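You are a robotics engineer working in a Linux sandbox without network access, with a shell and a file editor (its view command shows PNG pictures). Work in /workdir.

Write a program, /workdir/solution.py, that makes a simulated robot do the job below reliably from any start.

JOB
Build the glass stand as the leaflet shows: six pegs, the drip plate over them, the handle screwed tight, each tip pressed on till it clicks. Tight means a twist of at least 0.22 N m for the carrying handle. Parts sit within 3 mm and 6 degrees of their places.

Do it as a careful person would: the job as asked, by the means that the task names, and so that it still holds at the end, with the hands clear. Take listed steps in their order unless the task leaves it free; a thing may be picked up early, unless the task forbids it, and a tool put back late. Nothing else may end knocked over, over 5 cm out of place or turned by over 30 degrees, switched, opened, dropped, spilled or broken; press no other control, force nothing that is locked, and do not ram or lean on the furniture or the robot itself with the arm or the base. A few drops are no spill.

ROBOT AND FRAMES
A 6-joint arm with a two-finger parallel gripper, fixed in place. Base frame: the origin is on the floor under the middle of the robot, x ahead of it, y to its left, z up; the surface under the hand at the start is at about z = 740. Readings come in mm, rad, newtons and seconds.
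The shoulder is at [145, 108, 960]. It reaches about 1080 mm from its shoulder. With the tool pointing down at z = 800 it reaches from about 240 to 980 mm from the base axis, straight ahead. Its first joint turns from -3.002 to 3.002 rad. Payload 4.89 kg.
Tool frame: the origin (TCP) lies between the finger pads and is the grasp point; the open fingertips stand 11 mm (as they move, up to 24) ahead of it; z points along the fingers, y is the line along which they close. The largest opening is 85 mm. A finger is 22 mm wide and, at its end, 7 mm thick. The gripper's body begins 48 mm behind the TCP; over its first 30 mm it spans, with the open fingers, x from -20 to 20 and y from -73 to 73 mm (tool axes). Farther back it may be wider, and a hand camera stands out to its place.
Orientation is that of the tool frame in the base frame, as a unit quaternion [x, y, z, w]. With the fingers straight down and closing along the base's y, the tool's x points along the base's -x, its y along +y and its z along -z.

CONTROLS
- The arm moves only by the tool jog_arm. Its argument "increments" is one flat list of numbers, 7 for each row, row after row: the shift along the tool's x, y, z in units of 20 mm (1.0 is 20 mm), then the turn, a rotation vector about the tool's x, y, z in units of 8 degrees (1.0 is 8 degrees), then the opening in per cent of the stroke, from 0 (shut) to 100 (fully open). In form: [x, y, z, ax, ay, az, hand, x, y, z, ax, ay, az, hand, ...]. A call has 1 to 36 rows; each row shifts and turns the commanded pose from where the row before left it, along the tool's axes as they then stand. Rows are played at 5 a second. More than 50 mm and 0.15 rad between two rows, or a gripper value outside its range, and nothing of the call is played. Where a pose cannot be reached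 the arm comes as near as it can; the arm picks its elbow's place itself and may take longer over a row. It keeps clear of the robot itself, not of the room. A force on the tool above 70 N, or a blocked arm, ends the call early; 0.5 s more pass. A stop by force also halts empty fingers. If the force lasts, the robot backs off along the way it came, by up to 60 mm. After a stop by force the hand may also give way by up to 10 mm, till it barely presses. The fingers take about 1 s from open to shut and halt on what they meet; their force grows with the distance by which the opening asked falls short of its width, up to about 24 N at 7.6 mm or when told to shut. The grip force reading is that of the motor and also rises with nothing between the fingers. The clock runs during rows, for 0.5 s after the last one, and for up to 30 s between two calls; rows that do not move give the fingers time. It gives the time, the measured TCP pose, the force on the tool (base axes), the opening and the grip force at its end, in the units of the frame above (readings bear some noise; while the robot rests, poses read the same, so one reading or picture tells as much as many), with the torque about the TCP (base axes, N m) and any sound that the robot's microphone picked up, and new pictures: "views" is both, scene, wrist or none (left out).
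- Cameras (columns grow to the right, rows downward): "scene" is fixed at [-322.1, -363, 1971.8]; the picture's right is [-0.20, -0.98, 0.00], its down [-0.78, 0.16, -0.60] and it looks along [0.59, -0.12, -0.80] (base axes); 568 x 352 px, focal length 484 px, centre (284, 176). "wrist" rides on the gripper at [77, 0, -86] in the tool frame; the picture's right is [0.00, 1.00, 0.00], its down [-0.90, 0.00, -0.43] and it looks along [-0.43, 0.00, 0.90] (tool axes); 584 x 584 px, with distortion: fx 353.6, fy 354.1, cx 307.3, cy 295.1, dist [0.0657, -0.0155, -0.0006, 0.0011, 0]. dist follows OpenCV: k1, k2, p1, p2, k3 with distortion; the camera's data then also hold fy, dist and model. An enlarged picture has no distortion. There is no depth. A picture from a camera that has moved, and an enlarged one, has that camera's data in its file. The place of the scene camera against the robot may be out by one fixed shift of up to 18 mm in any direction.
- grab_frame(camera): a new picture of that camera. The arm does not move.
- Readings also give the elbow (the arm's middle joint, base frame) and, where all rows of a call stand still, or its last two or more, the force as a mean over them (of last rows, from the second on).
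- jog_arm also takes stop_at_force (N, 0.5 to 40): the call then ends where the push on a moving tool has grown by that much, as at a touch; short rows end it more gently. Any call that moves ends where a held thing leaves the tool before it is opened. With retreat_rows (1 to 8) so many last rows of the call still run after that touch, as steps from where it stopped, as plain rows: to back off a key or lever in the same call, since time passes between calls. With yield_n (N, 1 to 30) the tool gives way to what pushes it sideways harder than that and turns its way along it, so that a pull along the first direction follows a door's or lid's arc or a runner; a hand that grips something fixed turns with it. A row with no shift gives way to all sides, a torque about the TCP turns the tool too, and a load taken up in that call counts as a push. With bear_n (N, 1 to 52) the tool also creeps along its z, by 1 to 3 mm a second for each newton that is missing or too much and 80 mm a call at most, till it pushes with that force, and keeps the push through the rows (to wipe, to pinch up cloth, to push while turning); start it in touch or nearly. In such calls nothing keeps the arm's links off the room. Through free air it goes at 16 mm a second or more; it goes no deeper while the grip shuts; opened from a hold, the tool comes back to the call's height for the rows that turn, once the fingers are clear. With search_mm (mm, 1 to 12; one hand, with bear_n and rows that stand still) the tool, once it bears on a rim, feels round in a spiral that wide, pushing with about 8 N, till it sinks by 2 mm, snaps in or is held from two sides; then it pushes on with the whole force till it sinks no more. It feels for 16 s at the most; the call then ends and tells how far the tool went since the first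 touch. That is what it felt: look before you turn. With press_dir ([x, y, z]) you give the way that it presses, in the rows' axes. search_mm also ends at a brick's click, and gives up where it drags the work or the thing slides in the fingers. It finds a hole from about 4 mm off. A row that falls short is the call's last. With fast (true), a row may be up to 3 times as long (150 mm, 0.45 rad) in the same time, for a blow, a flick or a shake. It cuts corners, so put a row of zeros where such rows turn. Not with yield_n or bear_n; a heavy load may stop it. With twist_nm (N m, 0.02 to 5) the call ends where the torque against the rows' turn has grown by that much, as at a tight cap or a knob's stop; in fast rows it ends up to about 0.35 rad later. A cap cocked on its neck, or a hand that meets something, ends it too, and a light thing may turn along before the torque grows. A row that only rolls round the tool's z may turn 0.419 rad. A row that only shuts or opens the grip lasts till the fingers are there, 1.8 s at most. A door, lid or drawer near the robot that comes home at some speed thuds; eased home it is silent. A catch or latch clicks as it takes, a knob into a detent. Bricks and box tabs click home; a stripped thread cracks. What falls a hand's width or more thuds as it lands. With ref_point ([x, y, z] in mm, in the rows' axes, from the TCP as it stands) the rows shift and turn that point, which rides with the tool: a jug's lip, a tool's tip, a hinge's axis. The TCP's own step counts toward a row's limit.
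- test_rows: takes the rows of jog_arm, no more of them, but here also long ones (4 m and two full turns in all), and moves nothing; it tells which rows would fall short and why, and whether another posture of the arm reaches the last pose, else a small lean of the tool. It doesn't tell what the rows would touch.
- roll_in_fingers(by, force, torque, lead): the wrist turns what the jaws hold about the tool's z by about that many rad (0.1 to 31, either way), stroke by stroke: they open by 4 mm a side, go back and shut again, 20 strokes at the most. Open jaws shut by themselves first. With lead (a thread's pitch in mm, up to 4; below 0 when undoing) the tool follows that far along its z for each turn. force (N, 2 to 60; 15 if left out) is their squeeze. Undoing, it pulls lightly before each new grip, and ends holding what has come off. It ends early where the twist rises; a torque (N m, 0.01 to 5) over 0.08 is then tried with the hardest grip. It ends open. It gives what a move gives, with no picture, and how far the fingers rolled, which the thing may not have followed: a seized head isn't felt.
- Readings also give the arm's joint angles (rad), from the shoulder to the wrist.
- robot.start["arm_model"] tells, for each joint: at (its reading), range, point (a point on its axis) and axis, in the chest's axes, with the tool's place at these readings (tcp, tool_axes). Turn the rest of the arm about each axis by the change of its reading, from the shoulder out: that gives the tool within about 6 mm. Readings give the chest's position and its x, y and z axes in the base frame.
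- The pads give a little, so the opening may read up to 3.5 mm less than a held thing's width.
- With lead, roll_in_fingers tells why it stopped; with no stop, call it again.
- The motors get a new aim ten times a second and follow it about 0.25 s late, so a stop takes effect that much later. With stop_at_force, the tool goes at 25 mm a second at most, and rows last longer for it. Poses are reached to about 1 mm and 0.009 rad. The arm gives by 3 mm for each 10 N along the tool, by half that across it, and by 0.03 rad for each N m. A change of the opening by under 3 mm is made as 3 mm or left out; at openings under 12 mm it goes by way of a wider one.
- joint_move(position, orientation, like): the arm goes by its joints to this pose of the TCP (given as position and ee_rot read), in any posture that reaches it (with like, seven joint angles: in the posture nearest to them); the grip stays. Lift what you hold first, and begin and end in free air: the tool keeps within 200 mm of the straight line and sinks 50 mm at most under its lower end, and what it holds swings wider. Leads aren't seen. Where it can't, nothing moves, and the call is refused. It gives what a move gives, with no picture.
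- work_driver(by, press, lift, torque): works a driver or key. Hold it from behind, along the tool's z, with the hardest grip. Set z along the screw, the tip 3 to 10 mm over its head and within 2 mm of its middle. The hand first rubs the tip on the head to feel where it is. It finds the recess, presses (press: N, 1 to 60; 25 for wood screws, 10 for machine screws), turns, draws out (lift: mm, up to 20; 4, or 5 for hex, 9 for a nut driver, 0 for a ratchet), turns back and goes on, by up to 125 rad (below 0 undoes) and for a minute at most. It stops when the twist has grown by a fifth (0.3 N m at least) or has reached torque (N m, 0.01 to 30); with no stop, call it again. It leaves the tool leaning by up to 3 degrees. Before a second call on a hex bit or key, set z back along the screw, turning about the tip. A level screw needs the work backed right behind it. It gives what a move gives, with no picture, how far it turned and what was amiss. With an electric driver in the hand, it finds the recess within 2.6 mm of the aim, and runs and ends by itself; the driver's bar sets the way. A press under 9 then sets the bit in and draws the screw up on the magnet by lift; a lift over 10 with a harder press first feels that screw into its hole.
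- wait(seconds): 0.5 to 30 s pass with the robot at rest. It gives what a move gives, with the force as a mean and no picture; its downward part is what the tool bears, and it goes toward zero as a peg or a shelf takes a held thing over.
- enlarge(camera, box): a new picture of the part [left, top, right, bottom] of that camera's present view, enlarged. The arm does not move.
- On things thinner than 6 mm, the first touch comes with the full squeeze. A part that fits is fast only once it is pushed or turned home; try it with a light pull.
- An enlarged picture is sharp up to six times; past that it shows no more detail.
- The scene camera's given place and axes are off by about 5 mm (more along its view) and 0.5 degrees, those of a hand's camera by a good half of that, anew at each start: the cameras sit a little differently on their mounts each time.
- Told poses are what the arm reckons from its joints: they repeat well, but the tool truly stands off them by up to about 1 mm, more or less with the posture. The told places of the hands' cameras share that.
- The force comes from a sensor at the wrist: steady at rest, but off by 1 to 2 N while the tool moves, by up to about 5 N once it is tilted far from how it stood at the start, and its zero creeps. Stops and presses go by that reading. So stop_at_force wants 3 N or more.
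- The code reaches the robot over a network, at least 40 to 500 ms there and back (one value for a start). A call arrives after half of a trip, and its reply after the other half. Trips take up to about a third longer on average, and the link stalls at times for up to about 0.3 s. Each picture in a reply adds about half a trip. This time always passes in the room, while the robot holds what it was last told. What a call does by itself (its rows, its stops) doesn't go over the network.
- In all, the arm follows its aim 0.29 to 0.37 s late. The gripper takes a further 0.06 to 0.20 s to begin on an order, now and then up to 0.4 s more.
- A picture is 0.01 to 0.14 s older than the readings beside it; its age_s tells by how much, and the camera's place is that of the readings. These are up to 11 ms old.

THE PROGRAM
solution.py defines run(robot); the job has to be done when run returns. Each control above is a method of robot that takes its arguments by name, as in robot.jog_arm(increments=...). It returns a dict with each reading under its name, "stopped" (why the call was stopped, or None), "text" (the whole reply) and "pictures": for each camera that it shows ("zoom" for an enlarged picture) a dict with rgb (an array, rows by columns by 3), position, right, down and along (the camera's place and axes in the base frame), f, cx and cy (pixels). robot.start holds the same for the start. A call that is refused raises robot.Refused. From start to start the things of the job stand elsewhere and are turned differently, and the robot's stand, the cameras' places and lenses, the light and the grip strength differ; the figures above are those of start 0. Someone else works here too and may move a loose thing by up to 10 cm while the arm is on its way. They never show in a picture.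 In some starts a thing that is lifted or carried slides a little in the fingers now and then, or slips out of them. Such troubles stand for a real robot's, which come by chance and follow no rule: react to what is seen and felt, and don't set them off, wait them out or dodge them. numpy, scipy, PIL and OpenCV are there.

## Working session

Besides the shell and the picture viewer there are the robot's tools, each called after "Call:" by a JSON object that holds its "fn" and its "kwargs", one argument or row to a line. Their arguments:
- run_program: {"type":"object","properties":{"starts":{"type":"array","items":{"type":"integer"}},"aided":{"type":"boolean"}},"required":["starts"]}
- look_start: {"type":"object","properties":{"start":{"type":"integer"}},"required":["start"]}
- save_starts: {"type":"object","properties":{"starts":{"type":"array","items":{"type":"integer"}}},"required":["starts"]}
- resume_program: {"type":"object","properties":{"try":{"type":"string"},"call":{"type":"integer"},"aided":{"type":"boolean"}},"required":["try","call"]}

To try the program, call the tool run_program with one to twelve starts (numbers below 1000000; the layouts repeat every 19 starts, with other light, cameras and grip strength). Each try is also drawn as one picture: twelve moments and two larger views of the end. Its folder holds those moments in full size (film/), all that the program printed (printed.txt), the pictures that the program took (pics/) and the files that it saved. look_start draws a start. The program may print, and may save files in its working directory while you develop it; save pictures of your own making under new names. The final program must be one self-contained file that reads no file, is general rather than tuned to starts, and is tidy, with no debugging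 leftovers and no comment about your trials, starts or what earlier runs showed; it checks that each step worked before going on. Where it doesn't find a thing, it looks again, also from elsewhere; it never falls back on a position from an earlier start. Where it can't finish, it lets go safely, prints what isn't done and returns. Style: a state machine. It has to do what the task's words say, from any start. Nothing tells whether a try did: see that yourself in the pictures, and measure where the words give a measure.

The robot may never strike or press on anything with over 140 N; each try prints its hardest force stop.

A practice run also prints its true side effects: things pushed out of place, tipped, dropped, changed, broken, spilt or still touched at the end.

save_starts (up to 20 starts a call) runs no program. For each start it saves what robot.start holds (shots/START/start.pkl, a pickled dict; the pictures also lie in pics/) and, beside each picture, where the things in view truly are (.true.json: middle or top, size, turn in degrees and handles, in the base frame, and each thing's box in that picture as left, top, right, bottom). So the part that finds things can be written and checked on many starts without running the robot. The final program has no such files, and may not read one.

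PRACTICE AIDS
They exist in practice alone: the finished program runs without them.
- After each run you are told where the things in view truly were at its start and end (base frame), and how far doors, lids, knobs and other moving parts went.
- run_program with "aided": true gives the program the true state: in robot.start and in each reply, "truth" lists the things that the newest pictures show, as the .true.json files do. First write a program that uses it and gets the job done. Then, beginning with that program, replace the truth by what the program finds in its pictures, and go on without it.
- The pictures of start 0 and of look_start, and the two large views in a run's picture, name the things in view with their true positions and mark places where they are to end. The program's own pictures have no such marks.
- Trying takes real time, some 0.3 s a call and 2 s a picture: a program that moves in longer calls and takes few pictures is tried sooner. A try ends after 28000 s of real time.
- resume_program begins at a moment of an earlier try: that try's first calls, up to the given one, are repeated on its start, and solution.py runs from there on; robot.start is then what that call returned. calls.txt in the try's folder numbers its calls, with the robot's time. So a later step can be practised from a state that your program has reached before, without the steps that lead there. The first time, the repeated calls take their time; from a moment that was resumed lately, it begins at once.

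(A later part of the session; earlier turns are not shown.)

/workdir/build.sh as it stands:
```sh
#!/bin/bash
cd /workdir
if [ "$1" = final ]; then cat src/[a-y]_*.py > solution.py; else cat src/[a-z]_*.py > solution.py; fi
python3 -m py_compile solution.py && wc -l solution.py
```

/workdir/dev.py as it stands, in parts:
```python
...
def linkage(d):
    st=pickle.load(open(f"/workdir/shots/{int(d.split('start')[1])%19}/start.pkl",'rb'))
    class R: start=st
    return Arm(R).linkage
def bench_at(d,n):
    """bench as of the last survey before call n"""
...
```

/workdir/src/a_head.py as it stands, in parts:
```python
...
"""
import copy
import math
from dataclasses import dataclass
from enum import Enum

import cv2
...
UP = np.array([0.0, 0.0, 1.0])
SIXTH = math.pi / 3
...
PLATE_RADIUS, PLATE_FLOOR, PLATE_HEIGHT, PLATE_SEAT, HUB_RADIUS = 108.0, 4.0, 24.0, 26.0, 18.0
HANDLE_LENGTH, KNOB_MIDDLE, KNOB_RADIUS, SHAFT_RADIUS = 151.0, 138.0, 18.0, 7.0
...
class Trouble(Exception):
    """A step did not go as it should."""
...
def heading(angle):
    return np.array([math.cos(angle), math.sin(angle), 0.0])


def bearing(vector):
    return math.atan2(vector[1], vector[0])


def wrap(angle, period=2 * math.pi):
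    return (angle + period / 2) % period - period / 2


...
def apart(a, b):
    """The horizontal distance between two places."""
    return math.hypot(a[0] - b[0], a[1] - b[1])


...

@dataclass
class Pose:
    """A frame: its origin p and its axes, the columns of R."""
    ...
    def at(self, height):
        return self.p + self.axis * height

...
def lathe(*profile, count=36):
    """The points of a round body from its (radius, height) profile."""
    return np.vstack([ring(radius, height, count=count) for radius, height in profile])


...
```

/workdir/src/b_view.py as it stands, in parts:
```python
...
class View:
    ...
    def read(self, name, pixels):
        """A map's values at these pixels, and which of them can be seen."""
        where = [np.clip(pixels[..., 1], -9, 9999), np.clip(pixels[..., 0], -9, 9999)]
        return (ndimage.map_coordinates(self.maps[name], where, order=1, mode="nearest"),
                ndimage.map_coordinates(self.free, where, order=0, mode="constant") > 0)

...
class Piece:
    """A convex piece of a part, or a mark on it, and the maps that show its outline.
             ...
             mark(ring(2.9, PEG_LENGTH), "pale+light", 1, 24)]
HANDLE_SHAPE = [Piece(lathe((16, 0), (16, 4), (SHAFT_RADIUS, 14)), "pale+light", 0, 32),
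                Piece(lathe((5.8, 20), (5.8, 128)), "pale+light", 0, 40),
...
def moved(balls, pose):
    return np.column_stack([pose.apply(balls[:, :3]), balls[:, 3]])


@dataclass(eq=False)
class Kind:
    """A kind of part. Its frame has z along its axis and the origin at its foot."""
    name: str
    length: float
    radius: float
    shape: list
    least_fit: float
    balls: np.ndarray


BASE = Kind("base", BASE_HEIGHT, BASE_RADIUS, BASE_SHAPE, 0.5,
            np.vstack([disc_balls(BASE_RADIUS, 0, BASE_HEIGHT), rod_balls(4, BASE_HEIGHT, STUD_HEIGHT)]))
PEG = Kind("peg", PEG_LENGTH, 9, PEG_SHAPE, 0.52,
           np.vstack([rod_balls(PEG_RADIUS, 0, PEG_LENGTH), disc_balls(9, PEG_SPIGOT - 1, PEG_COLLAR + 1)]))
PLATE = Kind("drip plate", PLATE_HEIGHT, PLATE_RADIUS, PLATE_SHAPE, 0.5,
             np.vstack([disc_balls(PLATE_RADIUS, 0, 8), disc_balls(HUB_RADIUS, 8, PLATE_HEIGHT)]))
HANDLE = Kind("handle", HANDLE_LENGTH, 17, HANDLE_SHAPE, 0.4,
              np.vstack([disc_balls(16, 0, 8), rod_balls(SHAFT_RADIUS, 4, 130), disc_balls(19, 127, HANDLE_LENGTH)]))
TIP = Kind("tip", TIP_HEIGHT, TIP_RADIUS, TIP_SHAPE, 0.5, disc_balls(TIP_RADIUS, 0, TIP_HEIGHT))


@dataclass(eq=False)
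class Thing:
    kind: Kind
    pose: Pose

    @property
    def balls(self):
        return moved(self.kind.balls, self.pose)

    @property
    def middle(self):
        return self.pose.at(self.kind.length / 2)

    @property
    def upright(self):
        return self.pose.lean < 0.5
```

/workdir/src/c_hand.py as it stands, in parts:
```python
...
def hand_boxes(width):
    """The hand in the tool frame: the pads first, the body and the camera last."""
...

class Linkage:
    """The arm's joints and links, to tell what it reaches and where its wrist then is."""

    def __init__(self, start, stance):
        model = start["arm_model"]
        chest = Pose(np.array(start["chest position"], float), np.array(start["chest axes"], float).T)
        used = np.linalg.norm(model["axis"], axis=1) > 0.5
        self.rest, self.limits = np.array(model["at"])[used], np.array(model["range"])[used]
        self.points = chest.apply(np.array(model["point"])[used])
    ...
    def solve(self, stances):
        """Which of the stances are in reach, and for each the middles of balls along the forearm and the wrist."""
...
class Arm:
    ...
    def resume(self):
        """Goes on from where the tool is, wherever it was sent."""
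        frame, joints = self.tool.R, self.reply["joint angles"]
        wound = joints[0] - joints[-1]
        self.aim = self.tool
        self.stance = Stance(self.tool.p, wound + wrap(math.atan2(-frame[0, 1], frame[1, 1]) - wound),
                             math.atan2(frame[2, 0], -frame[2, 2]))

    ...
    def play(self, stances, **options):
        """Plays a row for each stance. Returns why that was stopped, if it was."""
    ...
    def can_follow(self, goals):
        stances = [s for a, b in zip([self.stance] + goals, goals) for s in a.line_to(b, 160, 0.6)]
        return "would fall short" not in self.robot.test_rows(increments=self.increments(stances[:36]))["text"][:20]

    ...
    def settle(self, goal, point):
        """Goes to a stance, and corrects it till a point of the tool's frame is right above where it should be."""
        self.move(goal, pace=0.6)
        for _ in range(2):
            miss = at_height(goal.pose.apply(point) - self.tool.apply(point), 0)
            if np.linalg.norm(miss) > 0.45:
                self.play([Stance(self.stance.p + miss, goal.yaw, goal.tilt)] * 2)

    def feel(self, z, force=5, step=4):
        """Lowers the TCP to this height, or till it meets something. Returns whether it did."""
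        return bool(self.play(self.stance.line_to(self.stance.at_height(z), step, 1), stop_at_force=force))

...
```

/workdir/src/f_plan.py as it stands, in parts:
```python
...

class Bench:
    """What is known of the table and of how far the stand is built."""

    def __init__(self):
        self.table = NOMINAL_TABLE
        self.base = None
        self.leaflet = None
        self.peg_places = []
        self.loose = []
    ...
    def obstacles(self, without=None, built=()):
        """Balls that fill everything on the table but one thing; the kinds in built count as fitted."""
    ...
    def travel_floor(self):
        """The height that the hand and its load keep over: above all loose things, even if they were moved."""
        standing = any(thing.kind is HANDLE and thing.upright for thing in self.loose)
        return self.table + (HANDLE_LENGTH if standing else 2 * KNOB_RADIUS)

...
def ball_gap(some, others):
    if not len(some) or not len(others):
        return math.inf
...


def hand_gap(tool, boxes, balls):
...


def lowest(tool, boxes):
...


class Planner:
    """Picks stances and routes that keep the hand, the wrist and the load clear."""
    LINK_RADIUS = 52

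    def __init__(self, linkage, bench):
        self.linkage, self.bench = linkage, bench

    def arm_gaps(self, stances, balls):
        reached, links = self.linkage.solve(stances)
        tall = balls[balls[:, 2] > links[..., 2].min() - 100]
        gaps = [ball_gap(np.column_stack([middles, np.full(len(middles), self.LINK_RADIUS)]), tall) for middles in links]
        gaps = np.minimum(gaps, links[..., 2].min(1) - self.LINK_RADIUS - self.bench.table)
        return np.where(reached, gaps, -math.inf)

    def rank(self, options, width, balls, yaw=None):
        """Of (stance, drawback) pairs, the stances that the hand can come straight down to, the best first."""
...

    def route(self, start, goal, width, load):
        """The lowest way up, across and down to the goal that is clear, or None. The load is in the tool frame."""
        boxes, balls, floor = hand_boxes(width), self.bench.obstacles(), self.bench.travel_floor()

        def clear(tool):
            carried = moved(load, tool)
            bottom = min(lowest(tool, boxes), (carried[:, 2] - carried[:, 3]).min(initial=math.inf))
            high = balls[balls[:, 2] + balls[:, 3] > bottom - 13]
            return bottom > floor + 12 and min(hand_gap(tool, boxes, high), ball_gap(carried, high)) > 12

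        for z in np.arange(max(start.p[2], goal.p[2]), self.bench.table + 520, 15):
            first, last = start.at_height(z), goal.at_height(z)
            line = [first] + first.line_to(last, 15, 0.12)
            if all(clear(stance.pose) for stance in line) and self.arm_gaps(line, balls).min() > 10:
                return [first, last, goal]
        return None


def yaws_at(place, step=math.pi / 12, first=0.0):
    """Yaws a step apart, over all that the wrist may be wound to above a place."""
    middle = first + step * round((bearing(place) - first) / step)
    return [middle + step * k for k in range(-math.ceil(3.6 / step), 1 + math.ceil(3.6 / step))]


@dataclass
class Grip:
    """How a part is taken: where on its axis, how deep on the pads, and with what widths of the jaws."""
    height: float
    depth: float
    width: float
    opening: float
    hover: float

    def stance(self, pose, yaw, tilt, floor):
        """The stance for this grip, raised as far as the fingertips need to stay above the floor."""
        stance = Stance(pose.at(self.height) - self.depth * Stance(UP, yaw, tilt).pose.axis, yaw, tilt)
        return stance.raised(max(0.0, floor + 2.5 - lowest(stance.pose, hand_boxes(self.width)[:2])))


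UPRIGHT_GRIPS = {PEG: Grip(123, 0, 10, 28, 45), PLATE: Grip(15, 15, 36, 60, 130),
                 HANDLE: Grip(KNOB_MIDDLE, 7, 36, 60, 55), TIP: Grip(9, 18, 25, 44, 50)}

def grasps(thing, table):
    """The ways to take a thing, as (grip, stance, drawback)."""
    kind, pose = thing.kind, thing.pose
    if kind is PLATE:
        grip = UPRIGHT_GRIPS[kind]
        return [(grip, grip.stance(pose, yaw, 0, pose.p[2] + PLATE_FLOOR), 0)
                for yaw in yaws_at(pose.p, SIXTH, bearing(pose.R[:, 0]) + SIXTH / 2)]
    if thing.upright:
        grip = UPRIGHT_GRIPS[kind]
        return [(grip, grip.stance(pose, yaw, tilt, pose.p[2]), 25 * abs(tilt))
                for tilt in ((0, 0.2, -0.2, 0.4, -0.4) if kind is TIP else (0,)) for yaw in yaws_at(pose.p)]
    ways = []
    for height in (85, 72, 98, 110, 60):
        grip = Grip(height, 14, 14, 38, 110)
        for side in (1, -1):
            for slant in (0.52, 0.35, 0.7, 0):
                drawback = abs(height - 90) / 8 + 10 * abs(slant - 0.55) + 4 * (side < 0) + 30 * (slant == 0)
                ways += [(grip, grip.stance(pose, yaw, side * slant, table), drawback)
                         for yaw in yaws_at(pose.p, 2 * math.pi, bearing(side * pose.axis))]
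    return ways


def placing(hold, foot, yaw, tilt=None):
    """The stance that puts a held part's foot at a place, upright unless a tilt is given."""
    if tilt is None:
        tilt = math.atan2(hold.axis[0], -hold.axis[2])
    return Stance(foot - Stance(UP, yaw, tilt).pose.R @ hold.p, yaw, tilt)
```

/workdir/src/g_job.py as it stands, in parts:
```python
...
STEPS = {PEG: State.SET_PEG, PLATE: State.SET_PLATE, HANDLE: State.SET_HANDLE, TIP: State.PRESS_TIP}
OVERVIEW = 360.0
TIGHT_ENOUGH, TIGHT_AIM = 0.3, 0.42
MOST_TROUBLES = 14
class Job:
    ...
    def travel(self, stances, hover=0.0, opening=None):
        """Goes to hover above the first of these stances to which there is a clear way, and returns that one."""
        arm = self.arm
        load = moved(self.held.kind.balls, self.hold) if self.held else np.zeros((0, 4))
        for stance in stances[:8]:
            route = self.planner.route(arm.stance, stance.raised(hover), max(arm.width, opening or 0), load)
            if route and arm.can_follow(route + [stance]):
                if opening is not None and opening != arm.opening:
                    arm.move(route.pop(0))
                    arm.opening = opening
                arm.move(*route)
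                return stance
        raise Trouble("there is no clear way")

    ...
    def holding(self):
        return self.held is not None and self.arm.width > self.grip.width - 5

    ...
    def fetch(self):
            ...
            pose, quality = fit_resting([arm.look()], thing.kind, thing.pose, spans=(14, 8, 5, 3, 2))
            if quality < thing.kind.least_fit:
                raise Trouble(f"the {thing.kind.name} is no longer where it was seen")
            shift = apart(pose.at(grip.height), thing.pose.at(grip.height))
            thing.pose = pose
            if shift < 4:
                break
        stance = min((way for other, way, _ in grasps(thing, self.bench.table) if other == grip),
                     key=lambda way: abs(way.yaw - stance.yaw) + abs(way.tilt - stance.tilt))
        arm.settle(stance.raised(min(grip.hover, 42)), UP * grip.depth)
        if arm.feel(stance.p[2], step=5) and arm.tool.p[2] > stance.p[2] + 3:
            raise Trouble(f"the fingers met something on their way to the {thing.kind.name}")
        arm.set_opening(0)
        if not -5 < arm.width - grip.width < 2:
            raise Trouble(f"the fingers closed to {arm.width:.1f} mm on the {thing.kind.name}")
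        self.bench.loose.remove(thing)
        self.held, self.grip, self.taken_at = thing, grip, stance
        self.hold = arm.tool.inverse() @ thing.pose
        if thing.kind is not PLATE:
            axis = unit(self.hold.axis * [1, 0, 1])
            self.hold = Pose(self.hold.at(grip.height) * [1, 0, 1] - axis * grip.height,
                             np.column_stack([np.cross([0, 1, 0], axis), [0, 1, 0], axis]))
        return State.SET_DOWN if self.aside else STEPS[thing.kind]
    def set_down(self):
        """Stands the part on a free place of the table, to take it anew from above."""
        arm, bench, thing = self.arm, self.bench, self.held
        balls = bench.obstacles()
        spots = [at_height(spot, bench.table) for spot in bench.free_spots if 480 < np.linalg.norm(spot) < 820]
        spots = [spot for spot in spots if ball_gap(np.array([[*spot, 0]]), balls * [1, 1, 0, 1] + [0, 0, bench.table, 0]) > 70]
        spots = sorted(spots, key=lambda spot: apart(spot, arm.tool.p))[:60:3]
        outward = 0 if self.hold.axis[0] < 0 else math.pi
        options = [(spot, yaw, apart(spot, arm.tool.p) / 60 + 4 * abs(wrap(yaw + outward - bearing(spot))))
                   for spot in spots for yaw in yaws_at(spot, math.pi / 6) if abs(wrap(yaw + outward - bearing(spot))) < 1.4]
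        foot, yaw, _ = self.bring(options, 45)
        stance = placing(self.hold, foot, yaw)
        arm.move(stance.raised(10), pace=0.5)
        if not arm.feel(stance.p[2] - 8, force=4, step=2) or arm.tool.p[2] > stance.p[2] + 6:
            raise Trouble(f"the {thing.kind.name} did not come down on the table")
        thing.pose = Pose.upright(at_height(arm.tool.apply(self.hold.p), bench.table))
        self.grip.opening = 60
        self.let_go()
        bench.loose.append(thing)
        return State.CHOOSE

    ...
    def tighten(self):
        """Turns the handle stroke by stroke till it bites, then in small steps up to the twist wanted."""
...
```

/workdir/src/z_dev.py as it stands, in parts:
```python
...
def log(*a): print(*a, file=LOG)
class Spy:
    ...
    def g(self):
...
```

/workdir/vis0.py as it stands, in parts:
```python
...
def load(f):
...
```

View /tmp/m.png

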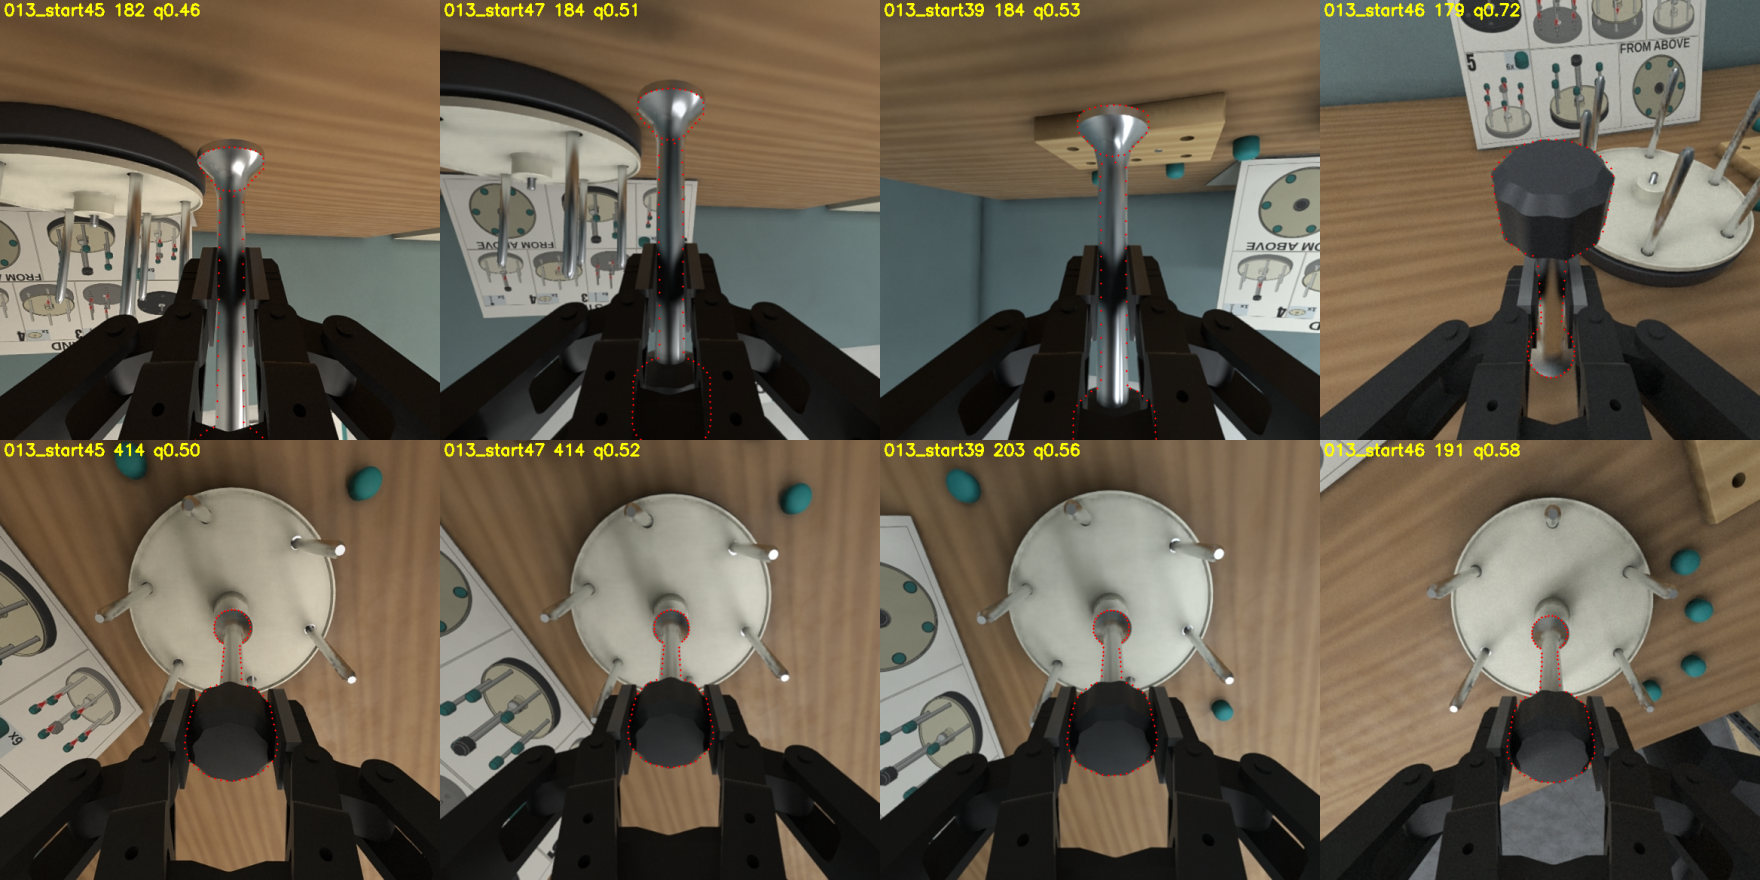

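```bash
cd /workdir && cat > fin.py <<'EOF'
import sys,glob,pickle,re,numpy as np
for d in sorted(sum((glob.glob(f'/workdir/runs/{a}') for a in sys.argv[1:]),[])):
    try: R=pickle.load(open(d+'/rec.pkl','rb'))
    except Exception as e: print(d,e); continue
    txt=open(d+'/log.txt').read(); out=''
    T=[t for r in R[-4:] for t in r['truth'] or []]
    for nm in ('peg tip','chrome peg','drip plate','carrying handle'):
        u={tuple(np.round(np.array(t['centre'])/20)):t for t in T if t['name']==nm}
        out+=f" {nm.split()[-1]} "+','.join(f"{t['tilt']}" for t in u.values())
    seg=''.join(re.findall(r'== tighten.*?(?=\n==)',txt,re.S)); tz=[float(x) for x in re.findall(r'Tz(-?[\d.]+)',seg)]
    print(d.split('/')[-1],out,'| Tz',tz[-9:],'|',re.findall(r'END.*',txt))
EOF
python3 fin.py '01[23]_*'; python3 - <<'EOF'
import pickle
R=pickle.load(open('/workdir/runs/013_start42/rec.pkl','rb'))
for t in R[-2]['truth'][-4:]: print(t)
EOF
grep -A34 '== tighten' runs/013_start42/log.txt | cut -c1-220
```

```text
012_start19  tip 0,0,2,0,0,0 peg 0,0,0,0,0,0 plate 0 handle 0 | Tz [0.38, 0.4, 0.38, 0.34, 0.3, 0.17, 0.29, 0.47, -0.01] | ['END troubles 0 calls 371 clock 669.6 cpu 14']
012_start21  tip 2,0,0,1,0,0 peg 0,0,0,0,0,0 plate 0 handle 0 | Tz [0.0, 0.04, 0.02, -0.01, 0.0, 0.04, -0.4, 0.44, 0.01] | ['END troubles 0 calls 358 clock 691.6 cpu 14']
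013_start39  tip 0,0,0,1,0,0 peg 0,0,0,0,0,0 plate 0 handle 0 | Tz [0.0, 0.01, -0.12, 0.18, 0.24, 0.28, 0.36, 0.45, 0.0] | ['END troubles 14 calls 527 clock 889.7 cpu 29']
013_start41  tip 0,0,0,0,0,0 peg 0,0,0,0,0,0 plate 0 handle 90 | Tz [] | ['END troubles 14 calls 324 clock 662.3 cpu 55']
013_start42  tip 2,2,2,0,1,0 peg 0,0,0,0,0,0 plate 0 handle 0 | Tz [0.0, -0.12, 0.13, 0.19, 0.3, 0.35, 0.36, 0.47, 0.01] | ['END troubles 7 calls 461 clock 833.4 cpu 25']
013_start43  tip 0,0,0,0,0,0 peg 0,0,0,0,0,0 plate 0 handle 90 | Tz [] | ['END troubles 14 calls 352 clock 564.4 cpu 40']
013_start44  tip 0,0,0,0,0,0 peg 0,0,0,0,0,0 plate 0 handle 0 | Tz [-0.01, -0.05, 0.11, 0.19, 0.26, 0.32, 0.39, 0.5, 0.02] | ['END troubles 14 calls 430 clock 775.2 cpu 30']
013_start45  tip 1,0,2,0,1,1 peg 0,0,0,0,0,0 plate 0 handle 0 | Tz [-0.01, -0.01, -0.01, 0.0, -0.01, -0.03, -0.36, 0.42, 0.0] | ['END troubles 7 calls 576 clock 1164.9 cpu 33']
013_start46  tip 0,0,0,1,0,0 peg 0,0,0,0,0,0 plate 0 handle 0 | Tz [-0.02, -0.01, -0.01, -0.24, 0.24, 0.34, 0.38, 0.5, -0.01] | ['END troubles 2 calls 398 clock 732.2 cpu 16']
013_start47  tip 1,0,2,2,2,1 peg 0,0,0,0,0,0 plate 0 handle 0 | Tz [-0.04, 0.03, 0.0, 0.0, 0.0, 0.01, -0.16, 0.44, 0.0] | ['END troubles 6 calls 579 clock 1184.5 cpu 36']
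{'name': 'peg tip', 'centre': [465.0, -564.0, 878.0], 'size': [25.0, 25.0, 21.0], 'yaw': 162.0, 'tilt': 0, 'foot_top_z': [868.0, 889.0]}
{'name': 'peg tip', 'centre': [593.0, -436.0, 878.0], 'size': [25.0, 25.0, 21.0], 'yaw': 22.0, 'tilt': 1, 'foot_top_z': [867.0, 889.0]}
{'name': 'peg tip', 'centre': [442.0, -477.0, 878.0], 'size': [25.0, 25.0, 21.0], 'yaw': -117.0, 'tilt': 0, 'foot_top_z': [868.0, 889.0]}
{'name': 'glass stand base', 'centre': [529.0, -500.0, 771.0], 'size': [220.0, 220.0, 62.0], 'yaw': -135.0, 'tilt': 0, 'foot_top_z': [740.0, 802.0]}
== tighten #194 [325.3] 
  #195 [329.6] 18r g0 {'bear_n': 4, 'twist_nm': 0.15} p[529.4, -500.5, 939.0] F[0.5, 0.1, 3.5] Tz0.04 w36.1 j6 2.299 
  #196 [330.8] 2r g71  p[529.5, -500.5, 937.9] F[0.2, 0.2, 1.1] Tz0.01 w60.5 j6 2.299 
  #197 [338.7] 36r g71  p[529.6, -500.2, 938.4] F[0.7, 0.3, 0.8] Tz0.01 w60.5 j6 -1.253 
  #198 [343.5] 20r g71  p[529.6, -500.4, 938.5] F[0.7, 0.8, 0.4] Tz0.01 w60.5 j6 -2.606 
  #199 [344.8] 2r g0  p[529.4, -500.5, 937.6] F[-1.9, 1.1, 0.7] Tz0.03 w35.6 j6 -2.606 
  #200 [350.6] 25r g0 {'bear_n': 4, 'twist_nm': 0.15} p[529.3, -500.3, 936.8] F[0.3, -0.4, 3.3] Tz0.04 w35.6 j6 2.295 
  #201 [351.7] 2r g71  p[529.1, -500.5, 935.6] F[0.7, -0.5, 1.5] Tz0.0 w60.1 j6 2.295 
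  #202 [359.7] 36r g71  p[529.2, -500.5, 935.5] F[0.4, 0.4, 0.5] Tz-0.01 w60.1 j6 -1.26 
  #203 [364.4] 20r g71  p[529.3, -500.7, 935.7] F[0.7, 0.5, 0.2] Tz-0.02 w60.1 j6 -2.608 
  #204 [366.2] 2r g0  p[529.0, -500.7, 935.9] F[0.0, 0.5, 1.0] Tz0.02 w35.2 j6 -2.608 
  #205 [372.0] 25r g0 {'bear_n': 4, 'twist_nm': 0.15} p[529.1, -500.2, 935.0] F[0.1, -0.2, 2.6] Tz0.03 w35.2 j6 2.299 
  #206 [373.6] 2r g71  p[529.2, -500.3, 933.5] F[0.2, 0.4, 0.5] Tz-0.01 w59.6 j6 2.299 
  #207 [381.5] 36r g71  p[529.3, -500.8, 936.1] F[0.8, 0.6, 0.5] Tz-0.02 w60.1 j6 -1.257 
  #208 [386.3] 20r g71  p[529.2, -500.2, 937.2] F[0.5, 0.1, 0.4] Tz-0.01 w60.1 j6 -2.602 
  #209 [388.1] 2r g0  p[528.9, -500.4, 937.5] F[-1.4, 0.4, 0.6] Tz0.03 w36.1 j6 -2.609 
  #210 [393.9] 25r g0 {'bear_n': 4, 'twist_nm': 0.15} p[529.0, -500.3, 936.2] F[1.1, 1.1, 3.5] Tz0.03 w36.1 j6 2.293 
  #211 [395.4] 2r g71  p[529.2, -500.3, 935.2] F[0.7, 0.9, 1.0] Tz-0.01 w60.5 j6 2.293 
  #212 [403.4] 36r g71  p[529.3, -500.6, 935.2] F[0.6, 0.9, 0.9] Tz0.0 w60.5 j6 -1.257 
  #213 [408.1] 20r g71  p[529.7, -500.6, 935.2] F[0.3, 0.8, 0.2] Tz-0.01 w60.5 j6 -2.602 
  #214 [410.0] 2r g0  p[529.1, -500.6, 935.4] F[0.4, -0.1, 0.8] Tz0.03 w35.2 j6 -2.606 
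  #215 [415.7] 25r g0 {'bear_n': 4, 'twist_nm': 0.15} p[529.4, -500.4, 934.5] F[0.6, 1.0, 3.4] Tz0.03 w35.2 j6 2.295 
  #216 [417.5] 2r g71  p[529.3, -500.5, 933.7] F[0.9, 0.3, 0.2] Tz-0.02 w59.6 j6 2.295 
  #217 [425.4] 36r g71  p[529.7, -500.6, 935.8] F[0.7, 0.9, 0.7] Tz-0.02 w59.6 j6 -1.257 
  #218 [430.2] 20r g71  p[529.8, -500.5, 937.2] F[0.9, 0.3, -0.1] Tz-0.01 w59.6 j6 -2.601 
  #219 [431.3] 2r g71  p[528.7, -500.5, 937.1] F[0.8, -0.2, 0.1] Tz-0.01 w59.6 j6 -2.602 
  #220 [432.5] 2r g71  p[529.6, -500.7, 937.3] F[1.6, 0.5, 0.1] Tz-0.01 w59.6 j6 -2.601 
  #221 [434.2] 2r g0  p[529.1, -500.8, 937.5] F[1.1, 0.0, 0.3] Tz0.0 w35.6 j6 -2.601 
  #222 [437.3] 25r g0 {'bear_n': 4, 'twist_nm': 0.15} p[529.8, -500.8, 937.1] F[3.0, -0.7, 0.9] Tz-0.12 w34.8 j6 -0.562 stopped in row 13: the torque grew by the amount asked; the commanded pose is now the measured one
  #223 [438.4] 2r g0  p[529.8, -500.9, 937.1] F[3.8, -0.9, 0.7] Tz0.13 w34.8 j6 -0.525 
  #224 [439.6] 2r g0  p[529.8, -500.9, 937.1] F[3.4, -1.3, 0.9] Tz0.19 w34.8 j6 -0.478 
  #225 [440.7] 2r g0  p[529.7, -500.9, 937.1] F[3.8, -1.4, 0.0] Tz0.3 w34.8 j6 -0.428 
  #226 [441.9] 2r g0  p[529.6, -500.9, 937.1] F[3.8, -0.9, 1.6] Tz0.35 w34.8 j6 -0.386 
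  #227 [443.0] 2r g0  p[529.5, -500.8, 937.1] F[3.1, -1.7, 0.2] Tz0.36 w34.8 j6 -0.332 
  #228 [444.2] 2r g0  p[529.3, -500.7, 937.1] F[3.6, -1.4, 0.0] Tz0.47 w34.8 j6 -0.284 
```

```bash
cd /workdir && python3 - <<'EOF'
import re
def sub(f,a,b):
    s=open(f).read(); assert s.count(a)==1,(f,a,s.count(a)); open(f,'w').write(s.replace(a,b))
def between(f,a,b,new):
    s=open(f).read(); i=s.index(a); j=s.index(b,i); open(f,'w').write(s[:i]+new+s[j:])
sub('src/a_head.py','import copy\nimport math\nfrom dataclasses import dataclass\n','import copy\nimport itertools\nimport math\nfrom dataclasses import dataclass, replace\n')
between('src/c_hand.py','@dataclass\nclass Stance','class Linkage','''@dataclass(eq=False)
class Stance:
    """A pose of the tool: fingers down, tilted about the jaws' line, banked sideways, and turned by yaw.

    The hand's camera is on the side of yaw. Yaw is not wrapped, so it also tells how far the wrist is wound.
    """
    p: np.ndarray
    yaw: float
    tilt: float = 0.0
    bank: float = 0.0

    @property
    def angles(self):
        return np.array([self.yaw, self.tilt, self.bank])

    @property
    def pose(self):
        (cy, ct, cb), (sy, st, sb) = np.cos(self.angles), np.sin(self.angles)
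        leaning = np.array([[-ct, 0, -st], [-sb * st, cb, sb * ct], [cb * st, sb, -cb * ct]])
        return Pose(self.p, np.array([[cy, -sy, 0], [sy, cy, 0], [0, 0, 1]]) @ leaning)

    def shifted(self, by):
        return replace(self, p=self.p + by)

    def raised(self, by):
        return self.shifted(UP * by)

    def at_height(self, z):
        return self.raised(z - self.p[2])

    def line_to(self, goal, length, angle, eased=False):
        """The stances on the way to the goal, at most a length and an angle apart."""
        shift, swing = goal.p - self.p, goal.angles - self.angles
        count = max(np.linalg.norm(shift) / length, np.linalg.norm(swing) / angle)
        parts = np.linspace(0, 1, 1 + max(1, math.ceil(count * (1.5 if eased else 1))))[1:]
        if eased:
            parts = parts * parts * (3 - 2 * parts)
        return [Stance(self.p + shift * part, *(self.angles + swing * part)) for part in parts]


''')
sub('src/c_hand.py','''                             math.atan2(frame[2, 0], -frame[2, 2]))''','''                             math.atan2(frame[2, 0], -frame[2, 2]), math.asin(frame[2, 1]))''')
sub('src/c_hand.py','self.play([Stance(self.stance.p + miss, goal.yaw, goal.tilt)] * 2)','self.play([self.stance.shifted(miss)] * 2)')
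between('src/f_plan.py','    def route(self','def yaws_at','''    def route(self, start, goal, width, load):
        """The lowest way up, straight across and down to the goal that is clear, or None.

        The load is given as balls in the tool frame.
        """
        boxes, balls, floor = hand_boxes(width), self.bench.obstacles(), self.bench.travel_floor()

        def least_height(stance):
            for z in np.arange(floor, self.bench.table + CEILING, 15):
                tool = stance.at_height(z).pose
                carried = moved(load, tool)
                bottom = min(lowest(tool, boxes), (carried[:, 2] - carried[:, 3]).min(initial=math.inf))
                high = balls[balls[:, 2] + balls[:, 3] > bottom - MARGIN - 1]
                if bottom > floor + MARGIN and min(hand_gap(tool, boxes, high), ball_gap(carried, high)) > MARGIN:
                    return z
            return math.inf

        def heights_above(end):
            heights = end.p[2] + np.arange(0, 400, 15)
            return heights[self.linkage.solve([end.at_height(z) for z in heights])[0] | (heights == end.p[2])]

        line = [start] + start.line_to(goal.at_height(start.p[2]), 15, 0.12)
        least = np.array([least_height(stance) for stance in line])
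        for first, last in sorted(itertools.product(heights_above(start), heights_above(goal)),
                                  key=lambda ends: sum(ends) + max(ends) / 2):
            heights = np.linspace(first, last, len(line))
            if (heights >= least).all():
                tight = self.arm_gaps([stance.at_height(z) for stance, z in zip(line, heights)], balls) < MARGIN
                if not tight[1:].any():
                    return [start.at_height(first), goal.at_height(last), goal]
                least[1:][tight[1:]] = heights[1:][tight[1:]] + 10
        return None


''')
sub('src/f_plan.py','class Bench:','MARGIN, CEILING, LINK_RADIUS = 12.0, 520.0, 52.0\n\n\nclass Bench:')
s=open('src/f_plan.py').read().replace('    LINK_RADIUS = 52\n','').replace('self.LINK_RADIUS','LINK_RADIUS'); open('src/f_plan.py','w').write(s)
between('src/f_plan.py','    def stance(self, pose, yaw','UPRIGHT_GRIPS =','''    def stance(self, pose, floor, yaw, tilt=0.0, bank=0.0):
        """The stance for this grip, drawn back as far as the fingertips need to stay above the floor."""
        stance = Stance(pose.at(self.height), yaw, tilt, bank)
        stance = stance.shifted(-self.depth * stance.pose.axis)
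        sunk = floor + 2.5 - min(lowest(stance.pose, hand_boxes(width)[:2]) for width in (self.width, self.opening))
        return stance.shifted(max(0.0, sunk) * (UP - math.tan(bank) * heading(yaw + math.pi / 2)))


''')
between('src/f_plan.py','def grasps(','def placing','''def grasps(thing, table):
    """The ways to take a thing, as (grip, stance, drawback)."""
    kind, pose = thing.kind, thing.pose
    if kind is PLATE:
        grip = UPRIGHT_GRIPS[kind]
        return [(grip, grip.stance(pose, pose.p[2] + PLATE_FLOOR, yaw), 0)
                for yaw in yaws_at(pose.p, SIXTH, bearing(pose.R[:, 0]) + SIXTH / 2)]
    if thing.upright:
        grip = UPRIGHT_GRIPS[kind]
        return [(grip, grip.stance(pose, pose.p[2], yaw, tilt), 40 * abs(tilt))
                for tilt in ((0, 0.2, -0.2, 0.4, -0.4) if kind is TIP else (0,)) for yaw in yaws_at(pose.p)]
    ways = []
    for height, side, slant, bank in itertools.product((85, 72, 98, 110, 60), (1, -1), (0.52, 0.35, 0.7), (0, 0.3, -0.3)):
        grip = Grip(height, 14, 14, 34, 110)
        drawback = abs(height - 85) / 8 + 10 * abs(slant - 0.55) + 4 * (side < 0) + 30 * abs(bank)
        ways += [(grip, grip.stance(pose, table, yaw, side * slant, bank), drawback)
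                 for yaw in yaws_at(pose.p, 2 * math.pi, bearing(side * pose.axis))]
    return ways


''')
f='src/g_job.py'
sub(f,'for stance in stances[:8]:','for stance in stances[:12]:')
sub(f,'arm.can_follow(route + [stance])','arm.can_follow(route + [stance, stance.raised(-20)])')
sub(f,'key=lambda way: abs(way.yaw - stance.yaw) + abs(way.tilt - stance.tilt))','key=lambda way: np.abs(way.angles - stance.angles).sum())')
sub(f,'''        if not -5 < arm.width - grip.width < 2:
            raise Trouble(f"the fingers closed''','''        if not -GIVE < arm.width - grip.width < 2:
            raise Trouble(f"the fingers closed''')
sub(f,'self.arm.width > self.grip.width - 5','self.arm.width > self.grip.width - GIVE')
sub(f,'OVERVIEW = 360.0','OVERVIEW = 360.0\nGIVE = 7.0')
sub(f,'''        options = [(spot, yaw, apart(spot, arm.tool.p) / 60 + 4 * abs(wrap(yaw + outward - bearing(spot))))
                   for spot in spots for yaw in yaws_at(spot, math.pi / 6) if abs(wrap(yaw + outward - bearing(spot))) < 1.4]''','''        options = [(spot, yaw, apart(spot, arm.tool.p) / 60 + 2 * abs(wrap(yaw + outward - bearing(spot))))
                   for spot in spots for yaw in yaws_at(spot, math.pi / 6)
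                   if abs(wrap(yaw + outward - bearing(spot))) < 1.7
                   and np.linalg.norm(placing(self.hold, spot, yaw).pose.at(-250)[:2]) > 400]''')
sub(f,'if not arm.feel(stance.p[2] - 8, force=4, step=2) or arm.tool.p[2] > stance.p[2] + 6:','if not arm.feel(stance.p[2] - 10, force=4, step=2) or arm.tool.p[2] > stance.p[2] + 8:')
sub('src/b_view.py','Piece(lathe((16, 0), (16, 4), (SHAFT_RADIUS, 14))','Piece(lathe((16, 1.5), (16, 4), (SHAFT_RADIUS, 14))')
EOF
cat > t32.py <<'EOF'
from dev import *
for d,n,mid in (('013_start39',341,(432,-812)),('013_start41',140,(862,-250)),('013_start42',242,(564,-666)),('013_start44',246,(579,-664)),('013_start43',170,(434,-401))):
    b=bench_at(d,n); b.fitted[PEG]=set(range(6)); L=linkage(d); P=Planner(L,b)
    t=min(b.loose,key=lambda t:apart(t.middle,mid)); print(d,t.kind.name,t.middle)
    t0=time.time(); ways=grasps(t,b.table); g=ways[0][0]
    rk=P.rank([w[1:] for w in ways],g.opening,b.obstacles(t),0.7)
    print(len(ways),len(rk),round(time.time()-t0,2))
    for s in rk[:2]:
        t0=time.time(); r=P.route(Stance(np.array([150,-680,1100.]),0.2),s.raised(g.hover),85,np.zeros((0,4)))
        print('  ',s.angles,s.p,r and [x.p[2].round() for x in r],round(time.time()-t0,2))
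EOF
python3 t32.py
```

```text
013_start39 tip [ 432.06 -811.58  750.06]
145 81 0.11
   [0.79 0.   0.  ] [ 432.06 -811.58  766.56] [np.float64(1100.0), np.float64(817.0), np.float64(817.0)] 0.02
   [0.52 0.   0.  ] [ 432.06 -811.58  766.56] [np.float64(1100.0), np.float64(817.0), np.float64(817.0)] 0.02
013_start41 drip plate [ 862.12 -249.68  751.56]
9 6 0.01
   [0.97 0.   0.  ] [ 862.12 -249.68  769.56] [np.float64(1100.0), np.float64(900.0), np.float64(900.0)] 0.03
   [-0.08  0.    0.  ] [ 862.12 -249.68  769.56] [np.float64(1100.0), np.float64(900.0), np.float64(900.0)] 0.03
013_start42 tip [ 563.57 -666.26  750.36]
145 61 0.15
   [0.79 0.   0.  ] [ 563.57 -666.26  766.86] [np.float64(1100.0), np.float64(817.0), np.float64(817.0)] 0.02
   [1.05 0.   0.  ] [ 563.57 -666.26  766.86] [np.float64(1100.0), np.float64(817.0), np.float64(817.0)] 0.02
013_start44 tip [ 578.61 -664.13  750.66]
145 36 0.12
   [1.83 0.   0.  ] [ 578.61 -664.13  767.16] [np.float64(1100.0), np.float64(817.0), np.float64(817.0)] 0.02
   [1.57 0.   0.  ] [ 578.61 -664.13  767.16] [np.float64(1100.0), np.float64(817.0), np.float64(817.0)] 0.02
013_start43 handle [ 431.65 -402.87  758.64]
270 28 0.13
   [ 0.76  0.52 -0.3 ] [ 440.23 -388.04  774.32] [np.float64(1100.0), np.float64(899.0), np.float64(884.0)] 0.02
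   [ 0.76  0.52 -0.3 ] [ 430.78 -396.96  774.32] [np.float64(1100.0), np.float64(899.0), np.float64(884.0)] 0.02
```

```bash
cd /workdir && sed -i 's/MARGIN, CEILING, LINK_RADIUS = 12.0/MARGIN, CEILING, LINK_RADIUS = 15.0/' src/f_plan.py && ./build.sh
```

```text
1454 solution.py
```

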